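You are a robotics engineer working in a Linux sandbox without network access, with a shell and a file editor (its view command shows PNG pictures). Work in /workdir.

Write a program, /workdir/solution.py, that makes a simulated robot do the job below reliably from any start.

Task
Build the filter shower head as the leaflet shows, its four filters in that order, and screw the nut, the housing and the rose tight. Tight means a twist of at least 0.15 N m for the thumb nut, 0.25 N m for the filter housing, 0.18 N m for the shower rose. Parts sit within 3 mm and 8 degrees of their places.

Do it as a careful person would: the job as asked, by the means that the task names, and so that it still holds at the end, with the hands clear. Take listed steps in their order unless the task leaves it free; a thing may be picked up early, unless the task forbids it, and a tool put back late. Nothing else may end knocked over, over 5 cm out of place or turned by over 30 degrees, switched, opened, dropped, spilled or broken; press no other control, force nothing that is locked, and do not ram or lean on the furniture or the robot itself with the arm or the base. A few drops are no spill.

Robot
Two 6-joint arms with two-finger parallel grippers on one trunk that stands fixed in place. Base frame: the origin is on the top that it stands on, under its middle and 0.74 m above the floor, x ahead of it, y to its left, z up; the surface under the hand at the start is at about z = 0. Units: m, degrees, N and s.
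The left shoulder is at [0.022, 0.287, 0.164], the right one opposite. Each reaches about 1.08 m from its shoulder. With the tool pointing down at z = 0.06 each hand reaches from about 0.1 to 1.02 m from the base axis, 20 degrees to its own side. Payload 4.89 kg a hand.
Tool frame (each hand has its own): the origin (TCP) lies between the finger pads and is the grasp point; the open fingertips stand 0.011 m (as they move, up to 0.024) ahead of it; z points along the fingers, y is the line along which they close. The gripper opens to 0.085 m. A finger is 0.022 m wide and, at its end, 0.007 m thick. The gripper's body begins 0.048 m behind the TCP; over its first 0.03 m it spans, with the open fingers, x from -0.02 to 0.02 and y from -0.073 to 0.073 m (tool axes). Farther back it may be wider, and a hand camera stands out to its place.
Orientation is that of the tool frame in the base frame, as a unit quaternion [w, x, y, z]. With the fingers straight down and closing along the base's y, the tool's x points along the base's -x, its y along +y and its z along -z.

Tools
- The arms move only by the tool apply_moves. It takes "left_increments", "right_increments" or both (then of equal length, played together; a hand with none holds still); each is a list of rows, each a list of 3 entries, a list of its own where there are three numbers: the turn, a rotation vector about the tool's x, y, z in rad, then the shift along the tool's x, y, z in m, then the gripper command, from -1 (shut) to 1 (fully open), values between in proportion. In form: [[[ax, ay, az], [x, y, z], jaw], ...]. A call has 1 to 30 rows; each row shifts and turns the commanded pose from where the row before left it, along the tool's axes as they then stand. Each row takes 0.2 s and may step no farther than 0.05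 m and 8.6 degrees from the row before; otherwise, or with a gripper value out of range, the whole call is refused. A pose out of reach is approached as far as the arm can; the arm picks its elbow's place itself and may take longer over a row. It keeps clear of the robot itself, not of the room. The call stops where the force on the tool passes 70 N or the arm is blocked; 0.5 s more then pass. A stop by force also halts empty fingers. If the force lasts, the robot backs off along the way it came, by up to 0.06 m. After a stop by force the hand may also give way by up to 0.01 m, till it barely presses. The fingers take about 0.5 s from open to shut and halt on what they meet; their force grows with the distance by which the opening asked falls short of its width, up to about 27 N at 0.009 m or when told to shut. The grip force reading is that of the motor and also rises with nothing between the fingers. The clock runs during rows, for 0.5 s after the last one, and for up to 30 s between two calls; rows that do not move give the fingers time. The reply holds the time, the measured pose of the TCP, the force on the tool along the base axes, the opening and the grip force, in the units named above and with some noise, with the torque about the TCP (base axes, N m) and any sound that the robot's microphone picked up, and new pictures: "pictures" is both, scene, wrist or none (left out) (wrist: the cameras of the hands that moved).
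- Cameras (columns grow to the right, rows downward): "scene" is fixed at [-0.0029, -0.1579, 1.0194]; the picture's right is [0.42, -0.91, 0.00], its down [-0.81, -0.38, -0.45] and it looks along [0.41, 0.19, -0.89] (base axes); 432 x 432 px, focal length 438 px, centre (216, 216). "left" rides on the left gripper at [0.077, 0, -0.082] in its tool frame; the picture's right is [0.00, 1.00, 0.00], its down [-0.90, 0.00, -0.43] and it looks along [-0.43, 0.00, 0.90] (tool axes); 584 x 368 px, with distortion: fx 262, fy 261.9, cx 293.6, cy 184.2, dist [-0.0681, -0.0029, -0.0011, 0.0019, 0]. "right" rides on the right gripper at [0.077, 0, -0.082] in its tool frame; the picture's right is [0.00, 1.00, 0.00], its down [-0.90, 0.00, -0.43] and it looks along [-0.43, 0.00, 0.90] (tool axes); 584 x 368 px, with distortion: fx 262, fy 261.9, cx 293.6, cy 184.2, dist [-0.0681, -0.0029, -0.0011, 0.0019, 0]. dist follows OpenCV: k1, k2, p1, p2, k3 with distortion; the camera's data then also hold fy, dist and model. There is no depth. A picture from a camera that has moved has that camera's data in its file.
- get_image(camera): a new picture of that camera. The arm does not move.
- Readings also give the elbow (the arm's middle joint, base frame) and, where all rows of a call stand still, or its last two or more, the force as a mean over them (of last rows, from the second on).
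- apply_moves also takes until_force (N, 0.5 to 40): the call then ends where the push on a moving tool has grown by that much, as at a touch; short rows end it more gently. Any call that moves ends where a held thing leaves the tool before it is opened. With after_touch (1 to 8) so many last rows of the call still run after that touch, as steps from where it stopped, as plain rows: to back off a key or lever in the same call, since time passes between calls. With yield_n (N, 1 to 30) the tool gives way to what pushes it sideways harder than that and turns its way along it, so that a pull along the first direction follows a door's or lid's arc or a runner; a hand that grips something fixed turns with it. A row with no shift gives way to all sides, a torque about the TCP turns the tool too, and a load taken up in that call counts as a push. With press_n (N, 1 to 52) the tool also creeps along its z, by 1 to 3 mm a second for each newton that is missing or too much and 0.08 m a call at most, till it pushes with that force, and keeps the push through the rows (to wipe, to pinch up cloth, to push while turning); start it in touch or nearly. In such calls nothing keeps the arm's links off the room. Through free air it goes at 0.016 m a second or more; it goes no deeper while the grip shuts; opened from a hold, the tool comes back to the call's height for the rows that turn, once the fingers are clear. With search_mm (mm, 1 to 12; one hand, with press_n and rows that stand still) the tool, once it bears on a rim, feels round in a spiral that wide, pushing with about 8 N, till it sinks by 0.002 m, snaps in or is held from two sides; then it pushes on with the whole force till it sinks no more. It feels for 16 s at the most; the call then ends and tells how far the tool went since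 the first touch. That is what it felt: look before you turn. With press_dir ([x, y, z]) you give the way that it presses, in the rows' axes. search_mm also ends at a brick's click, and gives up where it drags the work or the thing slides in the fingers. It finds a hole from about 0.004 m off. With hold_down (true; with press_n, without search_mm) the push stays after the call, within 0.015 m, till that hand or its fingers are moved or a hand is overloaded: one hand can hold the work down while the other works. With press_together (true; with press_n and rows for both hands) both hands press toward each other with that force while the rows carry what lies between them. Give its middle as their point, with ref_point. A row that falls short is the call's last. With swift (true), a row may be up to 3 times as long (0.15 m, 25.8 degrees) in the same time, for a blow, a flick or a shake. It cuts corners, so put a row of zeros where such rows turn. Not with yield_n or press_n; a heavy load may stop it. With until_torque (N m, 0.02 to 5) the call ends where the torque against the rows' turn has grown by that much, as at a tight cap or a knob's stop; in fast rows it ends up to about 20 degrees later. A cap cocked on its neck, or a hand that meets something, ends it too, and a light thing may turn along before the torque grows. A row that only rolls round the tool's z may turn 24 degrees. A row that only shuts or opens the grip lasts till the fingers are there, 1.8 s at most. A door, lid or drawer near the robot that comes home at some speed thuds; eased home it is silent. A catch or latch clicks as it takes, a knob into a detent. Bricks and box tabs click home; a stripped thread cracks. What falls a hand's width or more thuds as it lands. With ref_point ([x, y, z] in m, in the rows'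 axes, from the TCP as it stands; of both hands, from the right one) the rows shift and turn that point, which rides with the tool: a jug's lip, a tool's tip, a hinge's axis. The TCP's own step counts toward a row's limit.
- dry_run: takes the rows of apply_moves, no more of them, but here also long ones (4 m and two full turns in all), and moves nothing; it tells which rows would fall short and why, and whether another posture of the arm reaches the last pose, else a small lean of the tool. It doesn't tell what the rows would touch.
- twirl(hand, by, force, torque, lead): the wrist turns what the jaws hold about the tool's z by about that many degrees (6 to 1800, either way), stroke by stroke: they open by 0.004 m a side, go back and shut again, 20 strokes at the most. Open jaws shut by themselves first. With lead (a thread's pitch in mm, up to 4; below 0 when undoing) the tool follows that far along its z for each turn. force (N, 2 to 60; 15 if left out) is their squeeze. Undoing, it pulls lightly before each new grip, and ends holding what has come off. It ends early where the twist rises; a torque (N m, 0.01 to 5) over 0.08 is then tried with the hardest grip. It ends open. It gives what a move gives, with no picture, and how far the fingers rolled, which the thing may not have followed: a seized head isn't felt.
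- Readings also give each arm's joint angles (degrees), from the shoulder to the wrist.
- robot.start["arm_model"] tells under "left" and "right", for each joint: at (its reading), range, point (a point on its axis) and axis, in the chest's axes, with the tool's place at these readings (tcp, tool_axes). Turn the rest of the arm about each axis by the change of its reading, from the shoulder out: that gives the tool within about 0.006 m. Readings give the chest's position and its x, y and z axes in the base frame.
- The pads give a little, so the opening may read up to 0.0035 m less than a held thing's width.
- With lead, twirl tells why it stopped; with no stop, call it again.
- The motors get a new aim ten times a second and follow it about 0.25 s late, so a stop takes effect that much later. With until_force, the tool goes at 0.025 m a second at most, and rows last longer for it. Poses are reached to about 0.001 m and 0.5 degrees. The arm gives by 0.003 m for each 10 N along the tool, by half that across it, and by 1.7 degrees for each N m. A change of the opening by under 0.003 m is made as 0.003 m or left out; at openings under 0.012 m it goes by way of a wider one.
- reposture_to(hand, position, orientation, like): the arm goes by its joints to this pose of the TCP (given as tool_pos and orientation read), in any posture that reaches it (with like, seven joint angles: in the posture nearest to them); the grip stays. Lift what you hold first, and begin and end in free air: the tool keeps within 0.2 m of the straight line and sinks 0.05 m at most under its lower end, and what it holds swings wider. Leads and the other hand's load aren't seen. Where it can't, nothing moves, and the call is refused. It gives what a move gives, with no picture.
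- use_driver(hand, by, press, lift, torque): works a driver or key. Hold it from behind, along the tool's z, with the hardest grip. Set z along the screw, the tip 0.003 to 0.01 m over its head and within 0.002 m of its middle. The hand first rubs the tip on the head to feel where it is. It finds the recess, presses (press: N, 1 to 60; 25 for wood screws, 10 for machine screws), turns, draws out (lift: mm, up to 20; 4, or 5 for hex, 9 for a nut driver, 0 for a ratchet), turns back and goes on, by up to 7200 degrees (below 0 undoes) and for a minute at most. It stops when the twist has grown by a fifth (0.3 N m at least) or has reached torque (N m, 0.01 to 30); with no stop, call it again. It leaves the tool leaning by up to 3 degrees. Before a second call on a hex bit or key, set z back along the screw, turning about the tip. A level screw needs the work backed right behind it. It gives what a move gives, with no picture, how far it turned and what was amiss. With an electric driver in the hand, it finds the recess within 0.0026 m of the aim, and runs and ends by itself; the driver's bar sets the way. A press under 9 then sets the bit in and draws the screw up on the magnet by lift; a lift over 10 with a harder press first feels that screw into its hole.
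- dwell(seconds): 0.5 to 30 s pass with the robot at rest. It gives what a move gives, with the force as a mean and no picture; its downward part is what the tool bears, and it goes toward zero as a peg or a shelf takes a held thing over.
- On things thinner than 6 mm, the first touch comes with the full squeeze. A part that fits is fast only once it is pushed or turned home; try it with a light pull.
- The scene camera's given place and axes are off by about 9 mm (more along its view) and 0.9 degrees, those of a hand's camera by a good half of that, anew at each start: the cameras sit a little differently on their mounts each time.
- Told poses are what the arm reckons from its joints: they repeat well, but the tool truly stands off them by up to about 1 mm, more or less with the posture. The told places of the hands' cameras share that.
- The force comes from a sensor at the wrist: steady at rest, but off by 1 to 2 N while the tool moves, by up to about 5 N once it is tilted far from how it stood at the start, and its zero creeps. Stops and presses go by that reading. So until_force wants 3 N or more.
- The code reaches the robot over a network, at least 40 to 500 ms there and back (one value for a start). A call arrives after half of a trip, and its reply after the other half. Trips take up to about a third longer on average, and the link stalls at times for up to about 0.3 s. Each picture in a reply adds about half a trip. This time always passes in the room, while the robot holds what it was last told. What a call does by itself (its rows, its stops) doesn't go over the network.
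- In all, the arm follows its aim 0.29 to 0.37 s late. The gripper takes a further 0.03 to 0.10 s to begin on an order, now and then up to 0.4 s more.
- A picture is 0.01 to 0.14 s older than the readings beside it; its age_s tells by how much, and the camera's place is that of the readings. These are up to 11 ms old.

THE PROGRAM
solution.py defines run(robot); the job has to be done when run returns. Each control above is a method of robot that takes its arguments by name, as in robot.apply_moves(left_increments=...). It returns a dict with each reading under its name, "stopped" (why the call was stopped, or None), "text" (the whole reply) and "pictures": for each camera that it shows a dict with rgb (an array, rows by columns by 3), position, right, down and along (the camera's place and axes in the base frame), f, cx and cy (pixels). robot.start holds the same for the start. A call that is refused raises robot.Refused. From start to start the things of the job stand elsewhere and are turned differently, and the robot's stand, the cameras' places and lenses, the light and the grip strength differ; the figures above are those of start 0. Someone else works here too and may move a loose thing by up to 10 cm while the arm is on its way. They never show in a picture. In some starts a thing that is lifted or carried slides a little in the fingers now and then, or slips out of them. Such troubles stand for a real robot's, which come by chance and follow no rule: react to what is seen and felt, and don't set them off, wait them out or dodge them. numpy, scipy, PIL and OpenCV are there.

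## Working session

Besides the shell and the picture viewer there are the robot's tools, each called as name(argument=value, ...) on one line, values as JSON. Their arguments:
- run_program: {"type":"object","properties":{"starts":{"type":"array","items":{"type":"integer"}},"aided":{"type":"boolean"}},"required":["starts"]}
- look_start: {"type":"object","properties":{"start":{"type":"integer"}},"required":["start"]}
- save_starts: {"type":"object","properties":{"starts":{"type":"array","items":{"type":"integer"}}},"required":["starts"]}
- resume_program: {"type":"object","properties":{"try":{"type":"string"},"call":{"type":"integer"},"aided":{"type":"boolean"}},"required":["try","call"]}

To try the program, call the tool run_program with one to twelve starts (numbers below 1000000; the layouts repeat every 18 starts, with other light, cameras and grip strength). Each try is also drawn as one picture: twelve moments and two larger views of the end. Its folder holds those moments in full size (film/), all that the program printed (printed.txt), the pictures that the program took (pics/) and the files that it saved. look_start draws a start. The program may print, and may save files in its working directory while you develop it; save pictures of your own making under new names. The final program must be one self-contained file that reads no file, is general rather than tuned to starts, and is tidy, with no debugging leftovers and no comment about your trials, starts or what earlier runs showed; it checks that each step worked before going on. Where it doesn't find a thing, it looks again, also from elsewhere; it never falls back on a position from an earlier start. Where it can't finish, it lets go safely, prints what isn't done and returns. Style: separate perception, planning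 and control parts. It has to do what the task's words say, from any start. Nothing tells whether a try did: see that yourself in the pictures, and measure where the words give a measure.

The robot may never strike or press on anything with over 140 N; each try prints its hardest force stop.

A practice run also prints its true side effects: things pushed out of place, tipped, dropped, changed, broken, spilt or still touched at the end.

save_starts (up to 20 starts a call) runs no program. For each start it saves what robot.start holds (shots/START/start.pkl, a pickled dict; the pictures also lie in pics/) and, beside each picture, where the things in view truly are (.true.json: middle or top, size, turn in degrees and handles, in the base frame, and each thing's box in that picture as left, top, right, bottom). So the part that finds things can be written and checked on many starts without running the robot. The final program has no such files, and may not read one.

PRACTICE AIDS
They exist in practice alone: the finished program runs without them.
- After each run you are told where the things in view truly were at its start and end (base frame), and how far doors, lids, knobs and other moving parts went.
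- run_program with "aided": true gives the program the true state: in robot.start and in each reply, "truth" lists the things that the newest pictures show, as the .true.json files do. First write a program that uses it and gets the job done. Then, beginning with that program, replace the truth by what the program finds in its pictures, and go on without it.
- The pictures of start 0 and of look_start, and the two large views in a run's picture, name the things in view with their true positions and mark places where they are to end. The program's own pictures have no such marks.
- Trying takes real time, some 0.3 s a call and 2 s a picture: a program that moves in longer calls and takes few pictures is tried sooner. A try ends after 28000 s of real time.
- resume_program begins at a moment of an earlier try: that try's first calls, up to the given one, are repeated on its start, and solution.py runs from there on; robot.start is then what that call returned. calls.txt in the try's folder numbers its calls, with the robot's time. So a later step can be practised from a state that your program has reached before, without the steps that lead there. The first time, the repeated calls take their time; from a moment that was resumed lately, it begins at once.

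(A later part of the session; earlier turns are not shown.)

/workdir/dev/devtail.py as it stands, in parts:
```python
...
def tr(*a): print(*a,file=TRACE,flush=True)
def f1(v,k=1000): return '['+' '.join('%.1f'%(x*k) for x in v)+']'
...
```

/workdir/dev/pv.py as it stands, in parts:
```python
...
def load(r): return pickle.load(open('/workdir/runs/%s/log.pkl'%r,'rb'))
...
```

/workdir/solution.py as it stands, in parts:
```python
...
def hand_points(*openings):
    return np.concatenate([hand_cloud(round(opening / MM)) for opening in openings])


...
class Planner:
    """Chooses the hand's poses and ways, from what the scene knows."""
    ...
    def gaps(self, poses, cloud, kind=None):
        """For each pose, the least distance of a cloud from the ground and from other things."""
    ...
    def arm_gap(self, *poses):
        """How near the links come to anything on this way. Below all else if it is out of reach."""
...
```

View /workdir/runs/049_start1007/film.png

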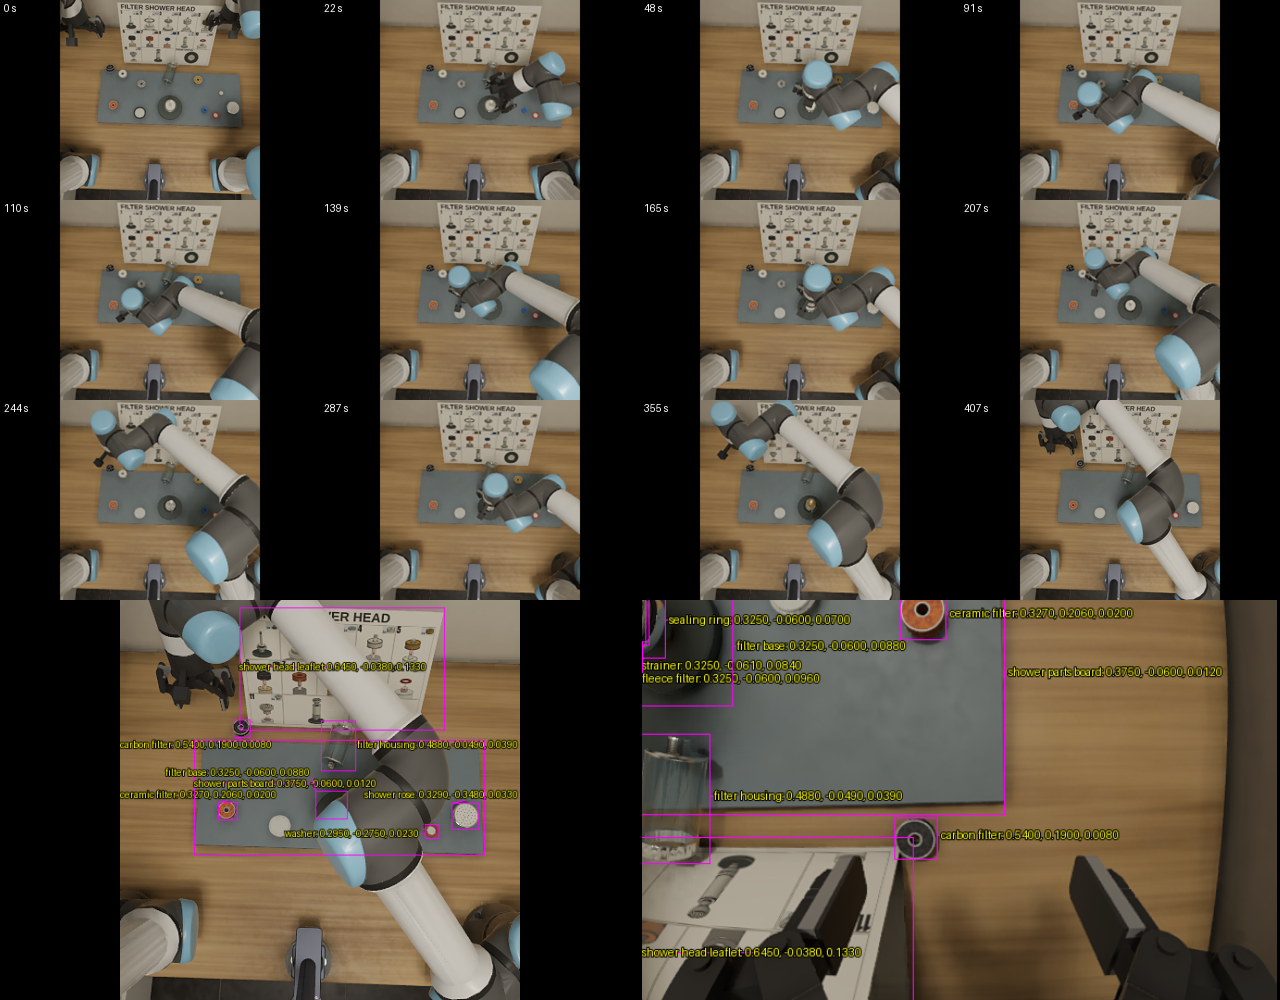

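```bash
cd /workdir && tail -22 runs/049_start1007/calls.txt | cut -c1-330; ls runs/049_start1007/pics | tail -12; cat src/s3_plan.py | sed -n 1,260p
```

```text
168 379.3 s apply_moves
169 381.2 s apply_moves
170 382.4 s apply_moves
171 384.6 s apply_moves
172 386.3 s apply_moves
173 387.5 s apply_moves
174 388.8 s apply_moves
175 390.0 s apply_moves
176 391.2 s apply_moves
177 392.4 s apply_moves
178 393.6 s apply_moves
179 394.9 s apply_moves
180 396.1 s apply_moves
181 397.3 s apply_moves
182 398.5 s apply_moves
183 399.8 s apply_moves
184 401.0 s apply_moves
185 402.2 s apply_moves
186 403.4 s apply_moves
187 404.6 s apply_moves
188 405.8 s apply_moves
189 407.0 s apply_moves
173_right.json
173_right.png
175_right.json
175_right.png
186_right.json
186_right.png
188_right.json
188_right.png
193_right.json
193_right.png
205_right.json
205_right.png


# ======================================================================================
# Planning
# ======================================================================================

@dataclass(frozen=True, eq=False)
class Grip:
    """A way to take a part. The fingers close along a line that crosses the part's axis."""
    width: float                  # opening at which the fingers meet the part
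    hold: float                   # opening asked for while holding; None keeps a light pinch
    approaches: tuple             # openings on the way in, the preferred one first
    depths: tuple                 # least and most that the fingertips go past the line
    height: float = 0.0           # of the line, along the part's axis
    leans: tuple = (-16, 16)      # leans of the hand with which the part may be put on the base
    flat: bool = False            # the part is so thin that the fingertips feel for the ground
    gentle: bool = False          # the part springs away from a sudden hard pinch

    def __post_init__(self):
        for name in ("width", "hold", "approaches", "depths", "height"):
            if getattr(self, name) is not None:
                object.__setattr__(self, name, np.multiply(getattr(self, name), MM))

    @property
    def firm(self):
        """Whether the fingers press on the part, so that their opening tells that it is there."""
        return self.hold is not None and self.hold < self.width


FILTER_GRIP = Grip(40, 34, (52, 46), (-2, 8))
NUT_GRIP = Grip(27.5, 22, (42, 35), (-1, 3))
HOUSING_TOP_GRIP = Grip(54, 40, (72,), (10, 15), height=35)
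ROSE_GRIP = Grip(57, 40, (75, 66), (6, 19), height=12.5)
GRIPS = {
    RING: (Grip(30, 31, (16,), (0.5, 1.5), leans=(-8, 8), flat=True),
           Grip(56.2, None, (65, 62), (0.25, 10), leans=(0, 0), gentle=True)),
    STRAINER: (FILTER_GRIP,), FLEECE: (FILTER_GRIP,), ZINC: (FILTER_GRIP,), CARBON: (FILTER_GRIP,),
    CERAMIC: (FILTER_GRIP,), NUT: (NUT_GRIP,), ROSE: (ROSE_GRIP,),
    HOUSING: (Grip(54, 40, (80, 68), (8, 14), leans=(62, 96)), HOUSING_TOP_GRIP),
    WASHER: (Grip(32, 28, (44, 39), (5, 9), leans=(-21, 21), gentle=True),
             Grip(32, None, (42, 38), (0.3, 1.3), flat=True, gentle=True)),
}


@dataclass(frozen=True)
class Thread:
    """How a part is screwed on: so far down its thread, and then to at least this torque."""
    pitch: float
    length: float
    torque: float
    grip: Grip


THREADS = {NUT: Thread(1.5 * MM, 10 * MM, 0.15, NUT_GRIP),
           HOUSING: Thread(2 * MM, 6 * MM, 0.25, HOUSING_TOP_GRIP),
           ROSE: Thread(1.5 * MM, 5 * MM, 0.18, ROSE_GRIP)}


@dataclass(frozen=True, eq=False)
class Hold:
    """A part as it sits in the fingers: its middle and its axis in the tool's axes."""
    kind: Kind
    grip: Grip
    offset: np.ndarray
    axis: np.ndarray

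    @classmethod
    def of(cls, kind, grip, body, position, axes):
        axis = body.axis @ axes
        return cls(kind, grip, (body.position - position) @ axes,
                   -axis if kind.two_sided and axis[2] > 0 else axis)

    @property
    def lean(self):
        """The lean of the hand at which the part stands upright."""
        return float(np.degrees(np.arctan2(self.axis[0], -self.axis[2])))

    @property
    def fit_to_put_on(self):
        low, high = self.grip.leans
        return low < self.lean < high and abs(self.axis[1]) < 0.08

    def body_at(self, position, axes):
        return Body(self.kind.shape, position + axes @ self.offset, axes @ self.axis)

    def pose_for(self, middle, yaw, lean):
        """The hand's pose that brings the part's middle to a point."""
        pose = Pose(middle, yaw, lean)
        return pose.shifted(-pose.axes @ self.offset)


@dataclass(frozen=True, eq=False)
class Grasp:
    """A planned grip: where the hand goes, and how far it is open on the way."""
    grip: Grip
    pose: Pose
    opening: float
    depth: float


class Chain:
    """The arm's joints, to tell where its links go while it keeps its posture."""

    def __init__(self, start, side):
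        model, chest = start["arm_model"][side], np.array(start["chest position"])
        turning = [high > low for low, high in model["range"]]
        self.home, self.limits, self.points, self.axes = (
            np.array(model[name], float)[turning] for name in ("at", "range", "point", "axis"))
        self.points += chest
        self.tool = np.array(model["tcp"]) + chest, np.array(model["tool_axes"]).T

    def _solve(self, pose, joints):
        """The joint angles for a pose and the joints' places then, or None twice."""
        goal_axes = pose.axes
        for _ in range(20):
            turn, shift, points, axes = np.eye(3), np.zeros(3), [], []
            for point, axis, angle in zip(self.points, self.axes, np.radians(joints - self.home)):
                points.append(turn @ point + shift)
                axes.append(turn @ axis)
                turn = turn @ rotation(axis * angle)
                shift = points[-1] - turn @ point
            position = turn @ self.tool[0] + shift
            miss = np.r_[pose.position - position,
                         0.2 * rotation_vector(goal_axes @ (turn @ self.tool[1]).T)]
            if np.linalg.norm(miss) < 0.5 * MM:
                if abs(np.sin(np.radians(joints[4]))) < 0.15:
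                    break
                return joints, points
            slopes = np.c_[np.cross(axes, position - points), 0.2 * np.array(axes)]
            step = np.degrees(np.linalg.solve(slopes @ slopes.T + 1e-5 * np.eye(6), slopes @ miss))
            joints = joints + step / max(1.0, np.abs(step).max() / 15)
        return None, None

    @staticmethod
    def _balls(pose, points):
        """The elbow, the forearm and the wrist as rows of x, y, z and a radius."""
        elbow, *wrist = points[2:5] + [pose.backed(0.242).position, pose.position]
        rows = [[*elbow, 0.07]] + [[*point, 0.045] for point in np.linspace(elbow, wrist[0], 9)]
        for joint, onward in zip(wrist, wrist[1:]):
            way = unit(onward - joint)
            rows += [[*(joint + way * along), 0.05] for along in (-0.03, 0.03, 0.08)]
        return rows

    def sweep(self, poses):
        """Balls round the links on the way through these poses. None if the arm can't go there."""
        joints, balls = self.home, []
        lead_in = line_through([Pose(self.tool[0]), replace(poses[0], lean=0.0), poses[0]], 0.1, 25)
        for index, pose in enumerate(lead_in[:-1] + line_through(poses, 0.05, 12)):
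            joints, points = self._solve(pose, joints)
            if joints is None:
                return None
            if index >= len(lead_in) - 1:
                if np.any((joints < self.limits[:, 0] + 2) | (joints > self.limits[:, 1] - 2)):
                    return None
                balls += self._balls(pose, points)
        return np.array(balls)


def line_through(poses, step, turn):
    """Poses along straight legs, at most this far and this many degrees apart."""
    line = [poses[0]]
    for start, goal in zip(poses, poses[1:]):
        distance, angle = start.gap(goal)
        count = int(np.ceil(max(distance / step, angle / turn)))
        line += [start.toward(goal, (i + 1) / count) for i in range(count)]
    return line


@lru_cache(maxsize=None)
def hand_cloud(millimetres):
    """Points on the hand at this opening, as rows of x, y, z and a margin; fingertips first."""
    rows, spacings = [], np.array([4, 4, 5, 5, 8, 8, 7, 12, 10, 16]) * MM
    for (low, high), spacing in zip(hand_boxes(millimetres * MM), spacings):
        lines = [np.linspace(a, b, int(np.ceil((b - a) / spacing)) + 1) for a, b in zip(low, high)]
        points = np.array(np.meshgrid(*lines)).reshape(3, -1).T
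        points = points[((points == low) | (points == high)).any(axis=1)]
        rows.append(np.c_[points, np.full(len(points), max(spacing - 5 * MM, 0))])
    return np.concatenate(rows)


def hand_points(*openings):
    return np.concatenate([hand_cloud(round(opening / MM)) for opening in openings])


WORK_YAWS, SIDE_YAWS = (-30, 0, -60), (-65, -58, -50, -75, -35)
WORK_YAW, SIDE_YAW = WORK_YAWS[0], SIDE_YAWS[0]


class Planner:
    """Chooses the hand's poses and ways, from what the scene knows."""

    STANDOFF = 65 * MM
    ARM_MARGIN = 15 * MM
    YAWS = np.arange(-146.25, 215, 22.5)
    LEANS = (0, 10, -10, 20, -25, 30, 45, 58)
    TABLE_LEANS = (-25, 55)

    def __init__(self, scene, chain):
        self.scene, self.chain = scene, chain

    def gaps(self, poses, cloud, kind=None):
        """For each pose, the least distance of a cloud from the ground and from other things."""
        points = np.array([pose.position + cloud[:, :3] @ pose.axes.T for pose in poses])
        bench = self.scene.bench
        things = bench.room_distance(points)
        for body in self.scene.others(kind):
            near = np.abs(points - body.position).max(axis=-1) < body.shape.size + 25 * MM
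            things[near] = np.minimum(things[near], body.distance(points[near]))
        return ((bench.ground_distance(points) - cloud[:, 3]).min(axis=1),
                (things - cloud[:, 3]).min(axis=1))

    def arm_gap(self, *poses):
        """How near the links come to anything on this way. Below all else if it is out of reach."""
        balls, bench = self.chain.sweep(poses), self.scene.bench
        if balls is None:
            return -1.0
        distances = [body.distance(balls[:, :3]) for body in self.scene.bodies.values()]
        distances += [bench.room_distance(balls[:, :3]), bench.ground_distance(balls[:, :3])]
        return float((np.array(distances) - balls[:, 3]).min())

    def route(self, start, goal, opening, hold=None):
        """The corners of a low, free way: up, across and down."""
        cloud = hand_points(opening)
        if hold:
            hull = hold.body_at(np.zeros(3), np.eye(3)).filling()
            cloud = np.r_[cloud, np.c_[hull, np.full(len(hull), 4 * MM)]]

        def crossing(z, most_lean, by_the_middle):
            ends = start.at_height(z), goal.at_height(z)
            turns = [replace(end, lean=min(max(end.lean, -most_lean), most_lean)) for end in ends]
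            corners = [ends[0], *turns, ends[1]]
            if by_the_middle:
                middle = np.r_[self.scene.bench.middle - [0.05, 0], z]
                corners = [ends[0], *(replace(pose, position=middle) for pose in corners), ends[1]]
            return corners

        best, widest = None, -np.inf
        for manner in ((30, False), (0, False), (0, True)):
            for z in np.arange(max(start.position[2], goal.position[2]), 0.6, 0.015):
                corners = crossing(z, *manner)
                hand_gap = np.min(self.gaps(line_through(corners, 0.015, 10), cloud))
                if hand_gap > 12 * MM or z > 0.33:
                    break
            gap = min(hand_gap, self.arm_gap(start, *corners, goal))
            if gap > widest + 2 * MM:
                best, widest = corners, gap
            if gap > 12 * MM:
                break
        if widest < min(0.0, self.arm_gap(start)) - 2 * MM:
            raise Setback("the arm has no free way")
        return [*best, goal]

    def viewpoint(self, point, yaw, ray, distance):
        """A free pose from which the camera sees a point, so many degrees off the tool's axis."""
        sight = CAMERA_PLACE + direction(180, ray) * distance
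        pose = Pose(point, yaw)
        pose = pose.shifted(-pose.axes @ sight)
        for _ in range(20):
            inward = unit(np.r_[self.scene.bench.middle - pose.position[:2], 0])
            if np.min(self.gaps([pose], hand_points(0.085))) < 15 * MM:
```

```bash
cd /workdir && cp solution.py /tmp/solution_048.py && rm -rf /tmp/src_049 && cp -r src /tmp/src_049 && python3 - <<'EOF'
import glob,cv2,numpy as np,json
ps=sorted(glob.glob('/workdir/runs/049_start1007/pics/*right.png'))[-6:]
t=[]
for p in ps:
    im=cv2.imread(p); j=json.load(open(p[:-3]+'json')); print(p[-13:], np.round(j['position'],3), np.round(j['along'],2))
    cv2.putText(im,p[-13:-10],(5,20),0,0.7,(0,255,255),2); t.append(im)
cv2.imwrite('/tmp/m.png',np.vstack([np.hstack(t[i:i+2]) for i in range(0,6,2)]))
EOF
cat dev/devtail.py; cat dev/resume.py; cat dev/e26.py; sed -n 1,135p src/s5_job.py | sed -n 36,110p
```

```text
173_right.png [ 0.392 -0.176  0.133] [ 0.43 -0.09 -0.9 ]
175_right.png [ 0.277 -0.03   0.323] [ 0.38 -0.22 -0.9 ]
186_right.png [0.273 0.059 0.272] [ 0.18 -0.4  -0.9 ]
188_right.png [0.472 0.283 0.249] [ 0.3  -0.31 -0.9 ]
193_right.png [0.499 0.242 0.196] [ 0.1  -0.01 -1.  ]
205_right.png [0.475 0.241 0.15 ] [ 0.1 -0.  -1. ]


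# ---- dev logging
import pickle,time,os,traceback
LOG=[]; TRACE=open('trace.txt','w'); CTX={'tag':''}; STOP_AFTER=None
def tr(*a): print(*a,file=TRACE,flush=True)
def f1(v,k=1000): return '['+' '.join('%.1f'%(x*k) for x in v)+']'
class Spy:
    def __init__(s,robot): s.r=robot; s.start=robot.start; s.Refused=robot.Refused; s.n=0; s.truth={}; s.t=0; s.last=None
    def apply_moves(s,**k):
        r=s.r.apply_moves(**k); s.n+=1; s.t=r['time']; s.last=r
        if r.get('pictures'): s.truth={t['name']:t for t in r.pop('truth',None) or []}
        o={a:b for a,b in k.items() if 'incre' not in a and a!='pictures'}
        if r['stopped'] or 'search_mm' in o: tr('    stop#%d'%s.n,o,(r['stopped'] or '')[:70],f1(r['right_tool_pos']),r['right_force'],r['right_moment'],{a:b for a,b in r.items() if not a.startswith(('head','stops','left','right','chest','text','time','stopped','pict','truth'))})
        for l in r['text'].split('\n'):
            if 'sound' in l or 'heard' in l: tr('    SOUND#%d'%s.n,l)
        return r
def tb(name):
    t=SPY.truth.get(name); return 'T%s t%d'%(f1(t['centre']),t['tilt']) if t else 'T?'
def fb(b): return '%s t%.0f m%.2f'%(f1(b.position),tilt_of(b.axis),b.match) if b else None
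def wrapm(cls,name,post=None,pre=False):
    f=getattr(cls,name)
    def g(self,*a,**k):
        old=CTX['tag']
        if cls is Job and name!='look': CTX['tag']=name
        if pre: tr('%s #%d t%.0f'%(name,SPY.n,SPY.t),*[x.name for x in a if isinstance(x,Kind)])
        try: r=f(self,*a,**k)
        except Setback as e:
            if pre: tr('  !!',name,'#%d'%SPY.n,e)
            raise
        finally: tag=CTX['tag']; CTX['tag']=old
        if post: post(self,r,*a)
        return r
    setattr(cls,name,g)
def _look(j,v):
    P=dict(j.arm.reply['pictures']['right']); h=j.hold
    LOG.append(dict(tag=CTX['tag'],n=SPY.n,P=P,p=v.tool_position,R=v.tool_axes,w=v.opening,truth=SPY.truth,mount=j.scene.camera.mount.copy(),built=[k.name for k in j.scene.built],
        bodies={k.name:(b.position,b.axis,b.match) for k,b in j.scene.bodies.items()},hold=h and (h.kind.name,h.offset,h.axis)))
wrapm(Job,'look',_look)
wrapm(Job,'get_ready',lambda j,r:tr(' mount',f1(j.scene.camera.mount),*['\n  %s %s %s'%(k.name,fb(b),'') for k,b in j.scene.bodies.items()]),True)
wrapm(Job,'survey',lambda j,r,k:tr('  found',fb(j.scene.bodies.get(k)),tb(k.name)),True)
wrapm(Job,'inspect',lambda j,r,k:tr('  inspect L%d'%(len(LOG)-1),fb(j.scene.bodies.get(k)),tb(k.name),'base',fb(j.scene.bodies[BASE]),tb('filter base')))
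wrapm(Job,'approach',lambda j,g,k:tr('  approach L%d'%(len(LOG)-1),fb(j.scene.bodies.get(k)),tb(k.name),'grip%d yaw%.0f lean%.0f open%.0f depth%.1f'%(GRIPS[k].index(g.grip),g.pose.yaw,g.pose.lean,g.opening*1000,g.depth*1000)),True)
def _ch(j,r,v):
    t=SPY.truth.get(j.hold.kind.name)
    tr('  hold L%d'%(len(LOG)-1),f1(j.hold.offset),'lean%.1f side%.1f m%.2f'%(j.hold.lean,np.degrees(j.hold.axis[1]),CTX['m']),t and 'T'+f1((np.array(t['centre'])-v.tool_position)@v.tool_axes)+' t%d'%t['tilt'],'w%.1f g%.1f'%(j.arm.opening*1000,j.arm.squeeze))
wrapm(Job,'check_hold',_ch)
_fih=find_in_hand
def find_in_hand(v,b):
    r=_fih(v,b); CTX['m']=r.match; return r
wrapm(Job,'line_up',lambda j,r:tr('  base',fb(j.scene.bodies[BASE]),tb('filter base')))
wrapm(Job,'lower',lambda j,r,h,e,s,*a:tr('  lower',r,'below entry %.1f over seat %.1f'%((e.position[2]-j.arm.position[2])*1000,(j.arm.position[2]-s.position[2])*1000),j.arm.force))
for n in ('pick','put_on','put_down','centre_ring','screw_down'): wrapm(Job,n,None,True)
wrapm(Arm,'twist',lambda a,r:tr('    twist %.3f yaw%.1f z%.1f F%s'%(r,a.aim.yaw,a.position[2]*1000,a.force)))
_run=run
def run(robot):
    global SPY
    SPY=Spy(robot); t0=time.process_time()
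    try: _run(SPY)
    except Exception: print(traceback.format_exc()[-900:])
    finally: print('calls',SPY.n,'pics',len(LOG),'t%.0f'%SPY.t,'cpu%.0f'%(time.process_time()-t0)); pickle.dump(LOG,open('log.pkl','wb'))
_roll=Arm.roll
def roll(a,angle,*p,**k):
    r=_roll(a,angle,*p,**k)
    if angle==2.5: tr('    twist %.2f'%a.moment[2])
    return r
Arm.roll=roll
wrapm(Job,'tighten',lambda j,r,t,s:tr('  tighten',r,'slack %.2f'%s))
wrapm(Job,'press_washer',None,True)

def restore(robot,run,n):
    """Job with the state logged in a run at its last picture up to call n."""
    L=pickle.load(open('/workdir/runs/%s/log.pkl'%run,'rb')); j=Job(robot); sc=j.scene
    K={k.name:k for k in LEAFLET_ORDER+(BASE,STUD,PEG,PEGS[WASHER])}
    mk=lambda e: View(e['P'],e['p'],e['R'],e['w'],sc.camera)
    mk(L[0]); sc.camera.mount=L[-1]['mount']; sc.bench=Bench.seen_in([mk(e) for e in L[:3]])
    e=[e for e in L if e['n']<=n][-1]; sc.built=[K[x] for x in e['built']]
    for name,(p,a,m) in e['bodies'].items(): sc.keep(K[name],Body(K[name].shape,p,a,m))
    a=j.arm; a._adopt_measured(a.joints[0]-a.joints[-1])
    return j
def go_on(j,upto=None):
    try:
        for kind in LEAFLET_ORDER[len(j.scene.built):upto]: j.build_in(kind)
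    except Setback as e: print('Stopped',e)
    j.stand_back()
exec(open('/workdir/dev/resume.py').read())
def _run(robot):
    j=restore(robot,'045_start331',349); arm=j.arm; sc=j.scene
    sc.bodies.pop(HOUSING,None); arm.jaw=40*MM
    j.hold=Hold(HOUSING,GRIPS[HOUSING][0],np.array([0.4,0.6,7.4])*MM,np.array([1,0,-0.003]))
    j.line_up(); true=j.hold
    for err in ((0,0,11),(0,0,7),(0,5.5,0)):
        hold=replace(true,offset=np.array([1.6,-0.2,10.8])*MM+np.array(err)*MM)
        entry,seated=j.planner.way_on(hold)
        j.travel(entry.raised(20*MM)); arm.settle(entry.raised(4*MM)); tr('ERR',err,f1(arm.position))
        j.lower(hold,entry,seated); tr(f1(arm.position),arm.aim.yaw,arm.aim.lean)
        arm.move(arm.aim.at_height(entry.position[2]+10*MM),speed=0.03)
        j.line_up()
    j.put_on(); j.inspect(HOUSING)
    def look_from(self, pose):
        self.travel(pose)
        return self.look()

    def travel(self, goal):
        """Takes the hand to a pose by a free way, slowly where it holds a part only lightly."""
        arm = self.arm
        known = self.scene.bench is not None
        way = self.planner.route(arm.aim, goal, arm.opening, self.hold) if known else [goal]
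        arm.move(*way, speed=0.05 if self.hold and self.hold.grip.hold is None else 0.15)

    def get_ready(self):
        """Parks the other arm, measures the camera's mount and finds all things."""
        scene, views, spare = self.scene, [], self.spare_arm
        spare.move(spare.aim.at_height(max(spare.aim.position[2], 0.5)), PARKED)
        for poses in (SURVEY, WIDER_SURVEY):
            views += [self.look_from(pose) for pose in poses]
            scene.bench = Bench.seen_in(views)
            nearest = next((view for view in views[1:] + views[:1]
                            if scene.bench and scene.search([view], BASE)), None)
            if nearest:
                break
        else:
            raise Setback("the filter base was not found")
        for kind in scene.SEARCH_ORDER[1:8]:
            scene.search([nearest], kind)
        marks = [body for body in scene.bodies.values() if tilt_of(body.axis) < 0.1]
        middle = scene.bodies[BASE].position
        turns = [Pose(middle + UP * 0.205, yaw, lean) for yaw, lean in CALIBRATION_TURNS]
        if not calibrate(scene.camera, views + [self.look_from(pose) for pose in turns], marks):
            raise Setback("the camera's views do not agree")
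        scene.bodies.clear()
        scene.update(views)

    def survey(self, kind):
        """Finds the base and a part anew, from farther afield if need be."""
        scene, views = self.scene, []
        self.arm.grip(WIDE)
        for poses in (SURVEY, WIDER_SURVEY):
            views += [self.look_from(pose) for pose in poses]
            scene.bodies.pop(kind, None)
            scene.update(views)
            if BASE not in scene.bodies:
                continue
            lying = None if scene.is_on_base(kind) else scene.bodies.get(kind)
            on_base = scene.bodies[kind].match if self.inspect(kind) else 0.0
            if lying and scene.credit(kind, lying) > on_base:
                scene.bodies[kind] = lying
            if kind in scene.bodies:
                return
        raise Lost("it was not found")

    def look_at_base(self, viewpoint):
        """Finds the base from the pose that the function gives, following it if it was moved."""
        scene = self.scene
        for _ in range(3):
            base = scene.bodies[BASE]
            view = self.look_from(viewpoint())
            view = self.check_hold(view) if self.hold else view
            if not scene.recheck([view], BASE) and not scene.search([view], BASE):
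                scene.bodies[BASE] = base
                break
            if flat_distance(base.position, scene.bodies[BASE].position) < 10 * MM:
                return view
        raise Setback("the base is not where it was")

    def inspect(self, kind):
        """Looks at the base from the side. Returns whether the part is on it."""
        scene, rise = self.scene, UP * (0.0 if kind is HOUSING else kind.shape.top)
        self.arm.grip(WIDE)
        view = self.look_at_base(
            lambda: self.planner.viewpoint(scene.seat_of(kind) + rise, SIDE_YAW, 40, 0.2))
        return scene.find_on_base(view, kind)

    def check_hold(self, view):
```

View /tmp/m.png

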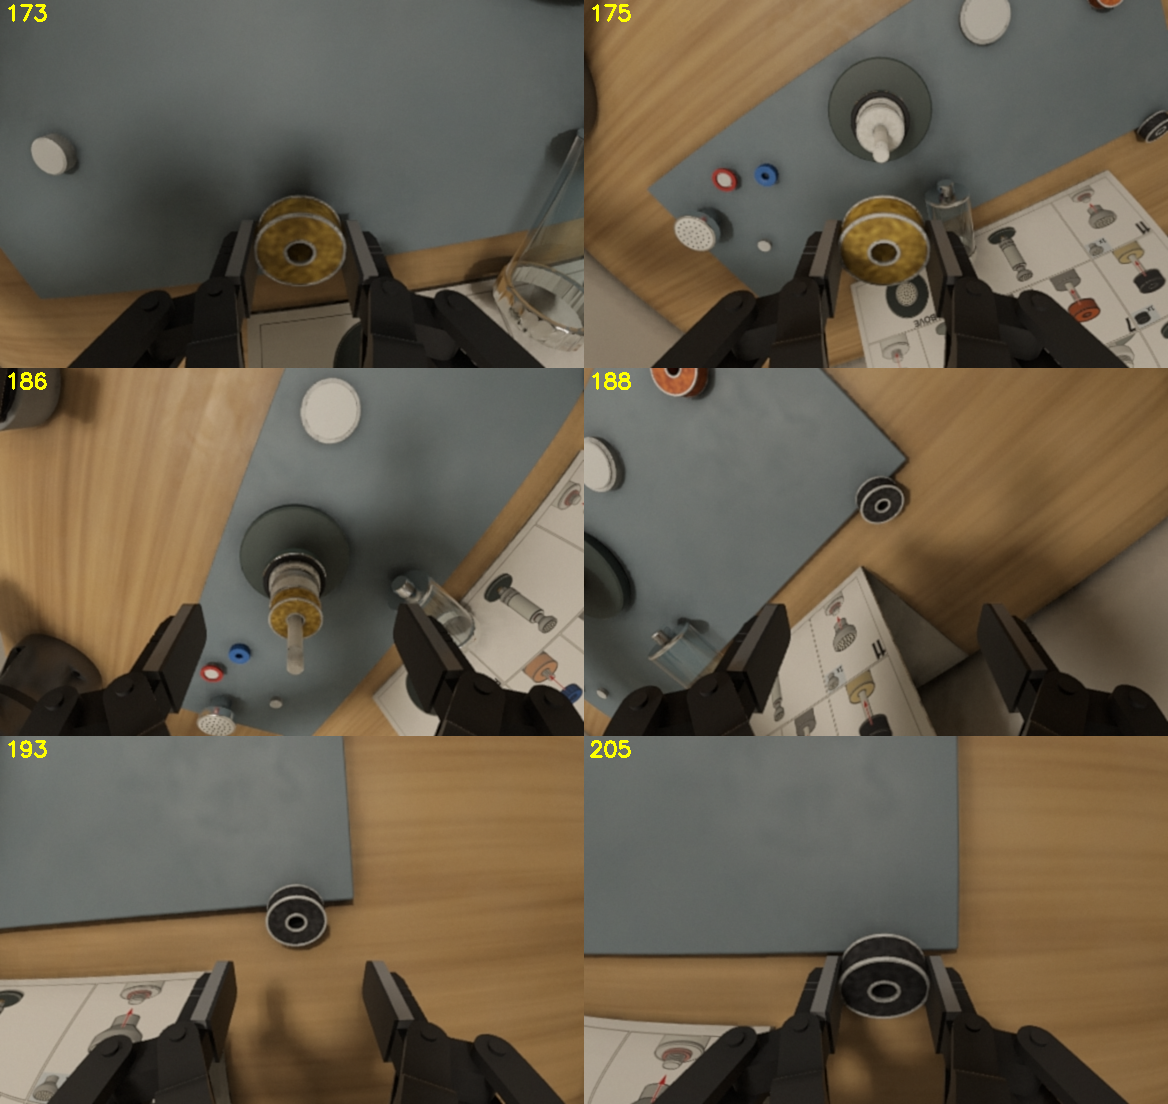

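```bash
cd /workdir && cat > dev/e27.py <<'EOF'
_route=Planner.route
def route(p,start,goal,opening,hold=None):
    try: r=_route(p,start,goal,opening,hold)
    except Setback:
        tr('  NOWAY',f1(start.position),start.yaw,start.lean,'->',f1(goal.position),goal.yaw,goal.lean,opening,'gap0 %.1f'%(p.arm_gap(start)*1000),np.array(p.gaps([start],hand_points(opening))).ravel(),SPY.last['right_joint angles'])
        raise
    tr('  route',*['%s y%.0f l%.0f'%(f1(q.position),q.yaw,q.lean) for q in [start]+r])
    return r
Planner.route=route
EOF
dev/build.sh dev/e27.py; cat dev/build.sh; tail -12 solution.py
```

```text
#!/bin/bash
cd /workdir; cat src/s0_head.py src/s1_shapes.py src/s2_view.py src/s2_match.py src/s2_scene.py src/s3_plan.py src/s4_control.py src/s5_job.py > final.py
if [ "$1" = final ]; then cp final.py solution.py; else cat final.py dev/devtail.py $1 > solution.py; fi
python3 -m pyflakes final.py 2>/dev/null; python3 -m py_compile solution.py
Arm.roll=roll
wrapm(Job,'tighten',lambda j,r,t,s:tr('  tighten',r,'slack %.2f'%s))
wrapm(Job,'press_washer',None,True)
_route=Planner.route
def route(p,start,goal,opening,hold=None):
    try: r=_route(p,start,goal,opening,hold)
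    except Setback:
        tr('  NOWAY',f1(start.position),start.yaw,start.lean,'->',f1(goal.position),goal.yaw,goal.lean,opening,'gap0 %.1f'%(p.arm_gap(start)*1000),np.array(p.gaps([start],hand_points(opening))).ravel(),SPY.last['right_joint angles'])
        raise
    tr('  route',*['%s y%.0f l%.0f'%(f1(q.position),q.yaw,q.lean) for q in [start]+r])
    return r
Planner.route=route
```

run_program(starts=[1007], aided=true)

```text
start 1007: the program ran to its end; ended at 1230 s after 558 calls; force stops 0; side effects: none; picture: runs/050_start1007/film.png
truly, at the start (base frame, m): sealing ring middle [0.295, 0.08, 0.023], turned -90.0 degrees; strainer middle [0.438, 0.08, 0.016], turned 127.0 degrees; fleece filter middle [0.484, 0.173, 0.02], turned -93.0 degrees; zinc filter middle [0.465, -0.193, 0.02], turned -154.0 degrees; carbon filter middle [0.513, 0.239, 0.017], turned 47.0 degrees; ceramic filter middle [0.327, 0.206, 0.02], turned 0.0 degrees; washer middle [0.295, -0.275, 0.023], turned -90.0 degrees; thumb nut middle [0.319, -0.225, 0.018], turned 58.0 degrees; filter housing middle [0.486, -0.054, 0.039], turned 158.0 degrees; shower rose middle [0.329, -0.348, 0.033], turned -92.0 degrees; shower head leaflet middle [0.645, -0.038, 0.133], turned -90.0 degrees; shower parts board middle [0.375, -0.06, 0.012], turned -90.0 degrees; filter base middle [0.325, -0.06, 0.088], turned -90.0 degrees
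truly, at the end (base frame, m): sealing ring middle [0.329, -0.059, 0.07], turned -108.0 degrees; strainer middle [0.329, -0.06, 0.084], turned 101.0 degrees; fleece filter middle [0.33, -0.06, 0.096], turned -116.0 degrees; zinc filter middle [0.329, -0.059, 0.112], turned -89.0 degrees; carbon filter middle [0.329, -0.059, 0.128], turned -160.0 degrees; ceramic filter middle [0.328, -0.06, 0.144], turned -157.0 degrees; washer middle [0.329, -0.059, 0.175], turned -89.0 degrees; thumb nut middle [0.329, -0.059, 0.157], turned 7.0 degrees; filter housing middle [0.329, -0.059, 0.129], turned -168.0 degrees; shower rose middle [0.329, -0.059, 0.198], turned -121.0 degrees; filter base middle [0.329, -0.059, 0.088], turned -92.0 degrees; shower parts board middle [0.376, -0.06, 0.012], turned -90.0 degrees; shower head leaflet middle [0.648, -0.038, 0.133], turned -90.0 degrees
filter housing: it left the fingers
The thumb nut was tightened to 0.33 N m.
The filter housing was tightened to 0.69 N m.
The shower rose was tightened to 0.41 N m.
The shower head is built.
calls 558 pics 73 t1230 cpu66
```

```bash
cd /workdir && grep -n -A32 "approach.*carbon" runs/050_start1007/trace.txt | cut -c1-330 | head -60; echo ......; grep -n -A45 "^approach.*housing" runs/050_start1007/trace.txt | grep -v twist | cut -c1-330 | head -90
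```

```text
95:approach #160 t359 carbon filter
96-  route [304.3 -12.5 191.2] y-65 l0 [304.3 -12.5 191.2] y-65 l0 [304.3 -12.5 191.2] y-65 l0 [524.0 228.3 191.2] y-45 l0 [524.0 228.3 191.2] y-45 l0 [524.0 228.3 168.0] y-45 l0
97-  route [524.0 228.3 168.0] y-45 l0 [524.0 228.3 168.0] y-45 l0 [524.0 228.3 168.0] y-45 l0 [542.0 236.5 168.0] y-6 l20 [542.0 236.5 168.0] y-6 l20 [542.0 236.5 94.4] y-6 l20
98-  approach L34 [513.6 239.4 16.9] t29 m0.55 T[513.0 239.0 17.0] t30 grip0 yaw-2 lean20 open52 depth6.2
99-pick #165 t370 carbon filter
100-  route [542.0 236.5 94.4] y-6 l20 [542.0 236.5 94.4] y-6 l20 [542.0 236.5 94.4] y-6 l20 [541.3 238.6 94.4] y-2 l20 [541.3 238.6 94.4] y-2 l20 [541.3 238.6 93.1] y-2 l20
101-  hold L35 [0.2 0.8 16.1] lean-8.8 side0.0 m0.58 T[1.2 -0.1 16.2] t30 w38.4 g17.8
102-put_on #174 t387
103-  route [520.1 239.2 47.1] y-2 l20 [520.1 239.2 241.7] y-2 l20 [520.1 239.2 241.7] y-2 l20 [342.9 -70.5 241.7] y-30 l0 [342.9 -70.5 241.7] y-30 l0 [342.9 -70.5 241.7] y-30 l0
104-  hold L36 [1.0 1.3 16.1] lean-8.8 side0.0 m0.61 T[1.0 0.0 16.9] t10 w38.4 g18.3
105-  base [326.4 -59.1 12.0] t0 m0.51 T[325.0 -60.0 88.0] t0
106-  route [342.9 -70.5 241.7] y-30 l0 [342.9 -70.5 241.7] y-30 l0 [342.9 -70.5 241.7] y-30 l0 [324.5 -59.5 241.7] y-30 l-9 [324.5 -59.5 241.7] y-30 l-9 [324.5 -59.5 208.1] y-30 l-9
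107-    stop#182 {'until_force': 3} stopped in row 9 (right hand): the force on the tool changed by as muc [324.1 -58.9 186.4] [-0.1, 0.0, -0.2] [-0.06, 0.0, 0.0] {}
108-    stop#183 {'press_n': 5, 'search_mm': 3, 'press_dir': [0.15722738799661928, 0.0013825046141840505, 0.9875614599328755]}  [322.8 -59.6 144.8] [2.2, -0.8, 5.5] [0.06, -0.03, 0.02] {'the right tool went since the first touch': [-0.0012, -0.0008, -0.0004]}
109-  lower True below entry 43.3 over seat 0.7 [ 2.2 -0.8  5.5]
110-  route [318.6 -57.1 174.4] y-31 l-9 [318.6 -57.1 207.2] y-31 l-9 [318.6 -57.1 207.2] y-31 l-9 [304.6 -12.4 207.2] y-65 l0 [304.6 -12.4 207.2] y-65 l0 [304.6 -12.4 207.2] y-65 l0
111-  inspect L37 [325.5 -60.7 126.4] t0 m0.29 T[324.0 -60.0 128.0] t0 base [326.5 -61.1 12.0] t0 m0.48 T[325.0 -60.0 88.0] t0
112-approach #189 t436 ceramic filter
113-  route [304.6 -12.4 207.2] y-65 l0 [304.6 -12.4 207.2] y-65 l0 [304.6 -12.4 207.2] y-65 l0 [338.7 196.3 207.2] y-45 l0 [338.7 196.3 207.2] y-45 l0 [338.7 196.3 169.8] y-45 l0
114-  route [338.7 196.3 169.8] y-45 l0 [338.7 196.3 169.8] y-45 l0 [338.7 196.3 169.8] y-45 l0 [328.1 206.5 169.8] y-11 l0 [328.1 206.5 169.8] y-11 l0 [328.1 206.5 100.9] y-11 l0
115-  approach L39 [328.1 206.6 20.0] t0 m0.67 T[327.0 206.0 20.0] t0 grip0 yaw-11 lean0 open52 depth6.5
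116-pick #194 t447 ceramic filter
117-  route [328.1 206.5 100.9] y-11 l0 [328.1 206.5 100.9] y-11 l0 [328.1 206.5 100.9] y-11 l0 [328.1 206.6 100.9] y-11 l0 [328.1 206.6 100.9] y-11 l0 [328.1 206.6 100.9] y-11 l0
118-  hold L40 [-0.8 0.9 15.7] lean-0.1 side0.0 m0.58 T[0.6 0.4 15.9] t0 w39.2 g15.1
119-put_on #205 t467
120-  route [328.4 206.5 50.9] y-11 l0 [328.4 206.5 241.7] y-11 l0 [328.4 206.5 241.7] y-11 l0 [342.8 -70.5 241.7] y-30 l0 [342.8 -70.5 241.7] y-30 l0 [342.8 -70.5 241.7] y-30 l0
121-  hold L41 [-0.3 1.3 15.7] lean-0.1 side0.0 m0.58 T[0.8 0.7 15.0] t0 w39.2 g15.6
122-  base [325.7 -59.3 12.0] t0 m0.52 T[325.0 -60.0 88.0] t0
123-  route [342.8 -70.5 241.7] y-30 l0 [342.8 -70.5 241.7] y-30 l0 [342.8 -70.5 241.7] y-30 l0 [324.8 -60.2 241.7] y-30 l-0 [324.8 -60.2 241.7] y-30 l-0 [324.8 -60.2 207.7] y-30 l-0
124-  lower True below entry 26.5 over seat 1.5 [-0.2 -0.2  0.5]
125-  route [325.2 -60.7 191.2] y-30 l-0 [325.2 -60.7 223.2] y-30 l-0 [325.2 -60.7 223.2] y-30 l-0 [303.9 -12.6 223.2] y-65 l0 [303.9 -12.6 223.2] y-65 l0 [303.9 -12.6 223.2] y-65 l0
126-  inspect L42 [326.1 -60.3 142.2] t0 m0.46 T[325.0 -60.0 144.0] t0 base [326.5 -60.9 12.0] t0 m0.45 T[325.0 -60.0 88.0] t0
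127-approach #219 t494 thumb nut
......
195:approach #353 t772 filter housing
196-  route [304.5 -14.2 234.2] y-65 l0 [304.5 -14.2 234.2] y-65 l0 [304.5 -14.2 234.2] y-65 l0 [498.7 -64.3 234.2] y-45 l0 [498.7 -64.3 234.2] y-45 l0 [498.7 -64.3 189.1] y-45 l0
197-  route [498.7 -64.3 189.1] y-45 l0 [498.7 -64.3 189.1] y-45 l0 [498.7 -64.3 189.1] y-45 l0 [490.1 -48.4 189.1] y-16 l0 [490.1 -48.4 189.1] y-16 l0 [490.1 -48.4 110.2] y-16 l0
198-  approach L50 [490.0 -48.3 39.3] t90 m0.27 T[489.0 -49.0 39.0] t89 grip0 yaw-16 lean0 open80 depth14.0
199-pick #358 t782 filter housing
200-  route [490.1 -48.4 110.2] y-16 l0 [490.1 -48.4 110.2] y-16 l0 [490.1 -48.4 110.2] y-16 l0 [490.0 -48.3 110.2] y-16 l0 [490.0 -48.3 110.2] y-16 l0 [490.0 -48.3 110.2] y-16 l0
201-  hold L51 [-0.2 2.9 11.6] lean90.2 side-0.0 m0.17 T[2.0 0.2 6.7] t90 w53.2 g26.7
202-put_on #369 t801
203-  route [490.1 -48.2 60.2] y-16 l0 [490.1 -48.2 279.0] y-16 l0 [490.1 -48.2 279.0] y-16 l0 [330.3 -143.1 279.0] y-30 l0 [330.3 -143.1 279.0] y-30 l0 [330.3 -143.1 279.0] y-30 l0
204-    stop#370 {} stopped in row 11 (right hand): the held thing left the tool; the comm [479.6 -54.6 279.6] [0.1, 0.0, 0.2] [0.02, 0.02, -0.01] {'heard': 'thud'}
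205-    SOUND#370 heard: thud
206-  !! put_on #370 it left the fingers
207-survey #370 t804 filter housing
208-  route [479.6 -54.6 279.6] y-17 l0 [479.6 -54.6 290.0] y-17 l0 [479.6 -54.6 290.0] y-17 l0 [410.0 -270.0 290.0] y0 l15 [410.0 -270.0 290.0] y0 l15 [410.0 -270.0 290.0] y0 l15
209-  route [410.0 -270.0 290.0] y0 l15 [410.0 -270.0 290.0] y0 l15 [410.0 -270.0 290.0] y0 l15 [410.0 -30.0 290.0] y0 l15 [410.0 -30.0 290.0] y0 l15 [410.0 -30.0 290.0] y0 l15
210-  route [410.0 -30.0 290.0] y0 l15 [410.0 -30.0 290.0] y0 l15 [410.0 -30.0 290.0] y0 l15 [410.0 200.0 290.0] y0 l15 [410.0 200.0 290.0] y0 l15 [410.0 200.0 290.0] y0 l15
211-  route [410.0 200.0 290.0] y0 l15 [410.0 200.0 290.0] y0 l15 [410.0 200.0 290.0] y0 l15 [306.1 -13.3 290.0] y-65 l0 [306.1 -13.3 290.0] y-65 l0 [306.1 -13.3 200.7] y-65 l0
212-  inspect L55 None T[491.0 -257.0 39.0] t89 base [328.3 -61.8 12.0] t0 m0.40 T[327.0 -61.0 88.0] t0
213-  found [492.8 -255.6 39.3] t90 m0.25 T[491.0 -257.0 39.0] t89
214:approach #380 t841 filter housing
215-  route [306.1 -13.3 200.7] y-65 l0 [306.1 -13.3 200.7] y-65 l0 [306.1 -13.3 200.7] y-65 l0 [503.4 -266.1 200.7] y-45 l0 [503.4 -266.1 200.7] y-45 l0 [503.4 -266.1 189.1] y-45 l0
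216-  route [503.4 -266.1 189.1] y-45 l0 [503.4 -266.1 189.1] y-45 l0 [503.4 -266.1 189.1] y-45 l0 [492.2 -255.6 189.1] y2 l0 [492.2 -255.6 189.1] y2 l0 [492.2 -255.6 110.2] y2 l0
217-  approach L57 [492.2 -255.4 39.3] t90 m0.29 T[491.0 -257.0 39.0] t89 grip0 yaw2 lean0 open80 depth14.0
218-pick #385 t852 filter housing
219-  route [492.2 -255.6 110.2] y2 l0 [492.2 -255.6 110.2] y2 l0 [492.2 -255.6 110.2] y2 l0 [492.2 -255.4 110.2] y2 l0 [492.2 -255.4 110.2] y2 l0 [492.2 -255.4 110.2] y2 l0
220-  hold L58 [-0.1 0.9 6.6] lean90.1 side0.0 m0.17 T[-0.0 -0.2 7.5] t90 w53.2 g26.5
221-put_on #396 t871
222-  route [491.6 -256.0 60.2] y2 l0 [491.6 -256.0 279.0] y2 l0 [491.6 -256.0 279.0] y2 l0 [329.9 -143.6 279.0] y-30 l0 [329.9 -143.6 279.0] y-30 l0 [329.9 -143.6 279.0] y-30 l0
223-  hold L59 [-0.3 1.6 6.6] lean90.1 side-0.0 m0.26 T[-0.2 -0.0 7.2] t90 w53.2 g27.3
224-  base [327.9 -60.2 12.0] t0 m0.46 T[327.0 -61.0 88.0] t0
225-  route [329.9 -143.6 279.0] y-30 l0 [329.9 -143.6 279.0] y-30 l0 [329.9 -143.6 279.0] y-30 l0 [329.2 -66.8 279.0] y-65 l30 [329.2 -66.8 279.0] y-65 l90 [329.2 -66.8 241.8] y-65 l90
226-    stop#406 {'until_force': 5} stopped in row 4 (right hand): the force on the tool changed by as muc [330.1 -67.5 139.0] [7.0, -3.3, -0.2] [-0.15, -0.28, 0.73] {}
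227-  lower True below entry 82.8 over seat 9.2 [ 7.  -3.3 -0.2]
228-  route [359.8 -130.9 138.3] y-65 l91 [359.8 -130.9 200.7] y-65 l91 [359.8 -130.9 200.7] y-65 l30 [306.1 -13.4 200.7] y-65 l0 [306.1 -13.4 200.7] y-65 l0 [306.1 -13.4 200.7] y-65 l0
229-  inspect L60 [328.8 -60.8 135.0] t0 m0.51 T[327.0 -60.0 135.0] t0 base [328.5 -61.6 12.0] t0 m0.34 T[327.0 -61.0 88.0] t0
230-screw_down #411 t910 filter housing
231-  route [306.1 -13.4 200.7] y-65 l0 [306.1 -13.4 214.9] y-65 l0 [306.1 -13.4 214.9] y-65 l0 [328.5 -61.6 214.9] y0 l0 [328.5 -61.6 214.9] y0 l0 [328.5 -61.6 214.9] y0 l0
236-    stop#448 {'until_torque': 0.125, 'press_n': 5} stopped in row 6 (right hand): the torque grew by the amount asked; th [327.8 -60.6 167.4] [-0.8, 0.0, 0.7] [0.08, -0.05, -0.29] {}
239-  tighten True slack 0.01
240-  route [327.8 -60.6 204.4] y-66 l-0 [327.8 -60.6 204.4] y-66 l-0 [327.8 -60.6 204.4] y-66 l-0 [306.7 -14.9 204.4] y-65 l0 [306.7 -14.9 204.4] y-65 l0 [306.7 -14.9 200.7] y-65 l0
241-  inspect L61 [330.7 -62.2 128.3] t0 m0.46 T[328.0 -61.0 129.0] t0 base [329.8 -62.1 12.0] t0 m0.39 T[328.0 -61.0 88.0] t0
242-approach #457 t1020 washer
243-  route [306.7 -14.9 200.7] y-65 l0 [306.7 -14.9 215.7] y-65 l0 [306.7 -14.9 215.7] y-65 l0 [307.5 -284.7 215.7] y-45 l0 [307.5 -284.7 215.7] y-45 l0 [307.5 -284.7 172.8] y-45 l0
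244-  route [307.5 -284.7 172.8] y-45 l0 [307.5 -284.7 172.8] y-45 l0 [307.5 -284.7 172.8] y-45 l0 [297.1 -274.2 172.8] y-34 l0 [297.1 -274.2 172.8] y-34 l0 [297.1 -274.2 102.3] y-34 l0
245-  approach L63 [297.0 -274.4 23.0] t0 m0.81 T[296.0 -275.0 23.0] t0 grip0 yaw-34 lean0 open44 depth9.0
246-pick #463 t1031 washer
247-  route [297.1 -274.2 102.3] y-34 l0 [297.1 -274.2 102.3] y-34 l0 [297.1 -274.2 102.3] y-34 l0 [297.0 -274.4 102.3] y-34 l0 [297.0 -274.4 102.3] y-34 l0 [297.0 -274.4 102.3] y-34 l0
248-  hold L64 [0.9 0.9 14.1] lean-0.2 side-0.0 m0.43 T[1.0 -0.3 13.6] t4 w31.6 g12.4
249-put_on #476 t1053
250-  route [296.5 -274.5 52.3] y-34 l0 [296.5 -274.5 264.7] y-34 l0 [296.5 -274.5 264.7] y-34 l0 [346.1 -71.5 264.7] y-30 l0 [346.1 -71.5 264.7] y-30 l0 [346.1 -71.5 264.7] y-30 l0
251-  hold L65 [-0.1 1.4 14.1] lean-0.2 side-0.0 m0.40 T[0.9 0.3 13.7] t4 w31.6 g12.5
252-  base [329.0 -60.3 12.0] t0 m0.43 T[328.0 -61.0 88.0] t0
253-  route [346.1 -71.5 264.7] y-30 l0 [346.1 -71.5 264.7] y-30 l0 [346.1 -71.5 264.7] y-30 l0 [328.2 -61.5 264.7] y-30 l-0 [328.2 -61.5 264.7] y-30 l-0 [328.2 -61.5 223.1] y-30 l-0
254-  lower True below entry 5.8 over seat 8.2 [-0.7  0.2  0.3]
255-  route [328.1 -61.4 227.1] y-30 l-0 [328.1 -61.4 248.2] y-30 l-0 [328.1 -61.4 248.2] y-30 l-0 [307.2 -13.6 248.2] y-65 l0 [307.2 -13.6 248.2] y-65 l0 [307.2 -13.6 248.2] y-65 l0
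256-  inspect L66 [329.7 -61.8 172.7] t0 m0.28 T[328.0 -61.0 175.0] t0 base [330.2 -61.8 12.0] t0 m0.40 T[328.0 -61.0 88.0] t0
257-approach #486 t1074 shower rose
258-  route [307.2 -13.6 248.2] y-65 l0 [307.2 -13.6 248.2] y-65 l0 [307.2 -13.6 248.2] y-65 l0 [341.4 -357.4 248.2] y-45 l0 [341.4 -357.4 248.2] y-45 l0 [341.4 -357.4 182.8] y-45 l0
259-  route [341.4 -357.4 182.8] y-45 l0 [341.4 -357.4 182.8] y-45 l0 [341.4 -357.4 182.8] y-45 l0 [331.3 -347.4 182.8] y-11 l0 [331.3 -347.4 182.8] y-11 l0 [331.3 -347.4 110.9] y-11 l0
```

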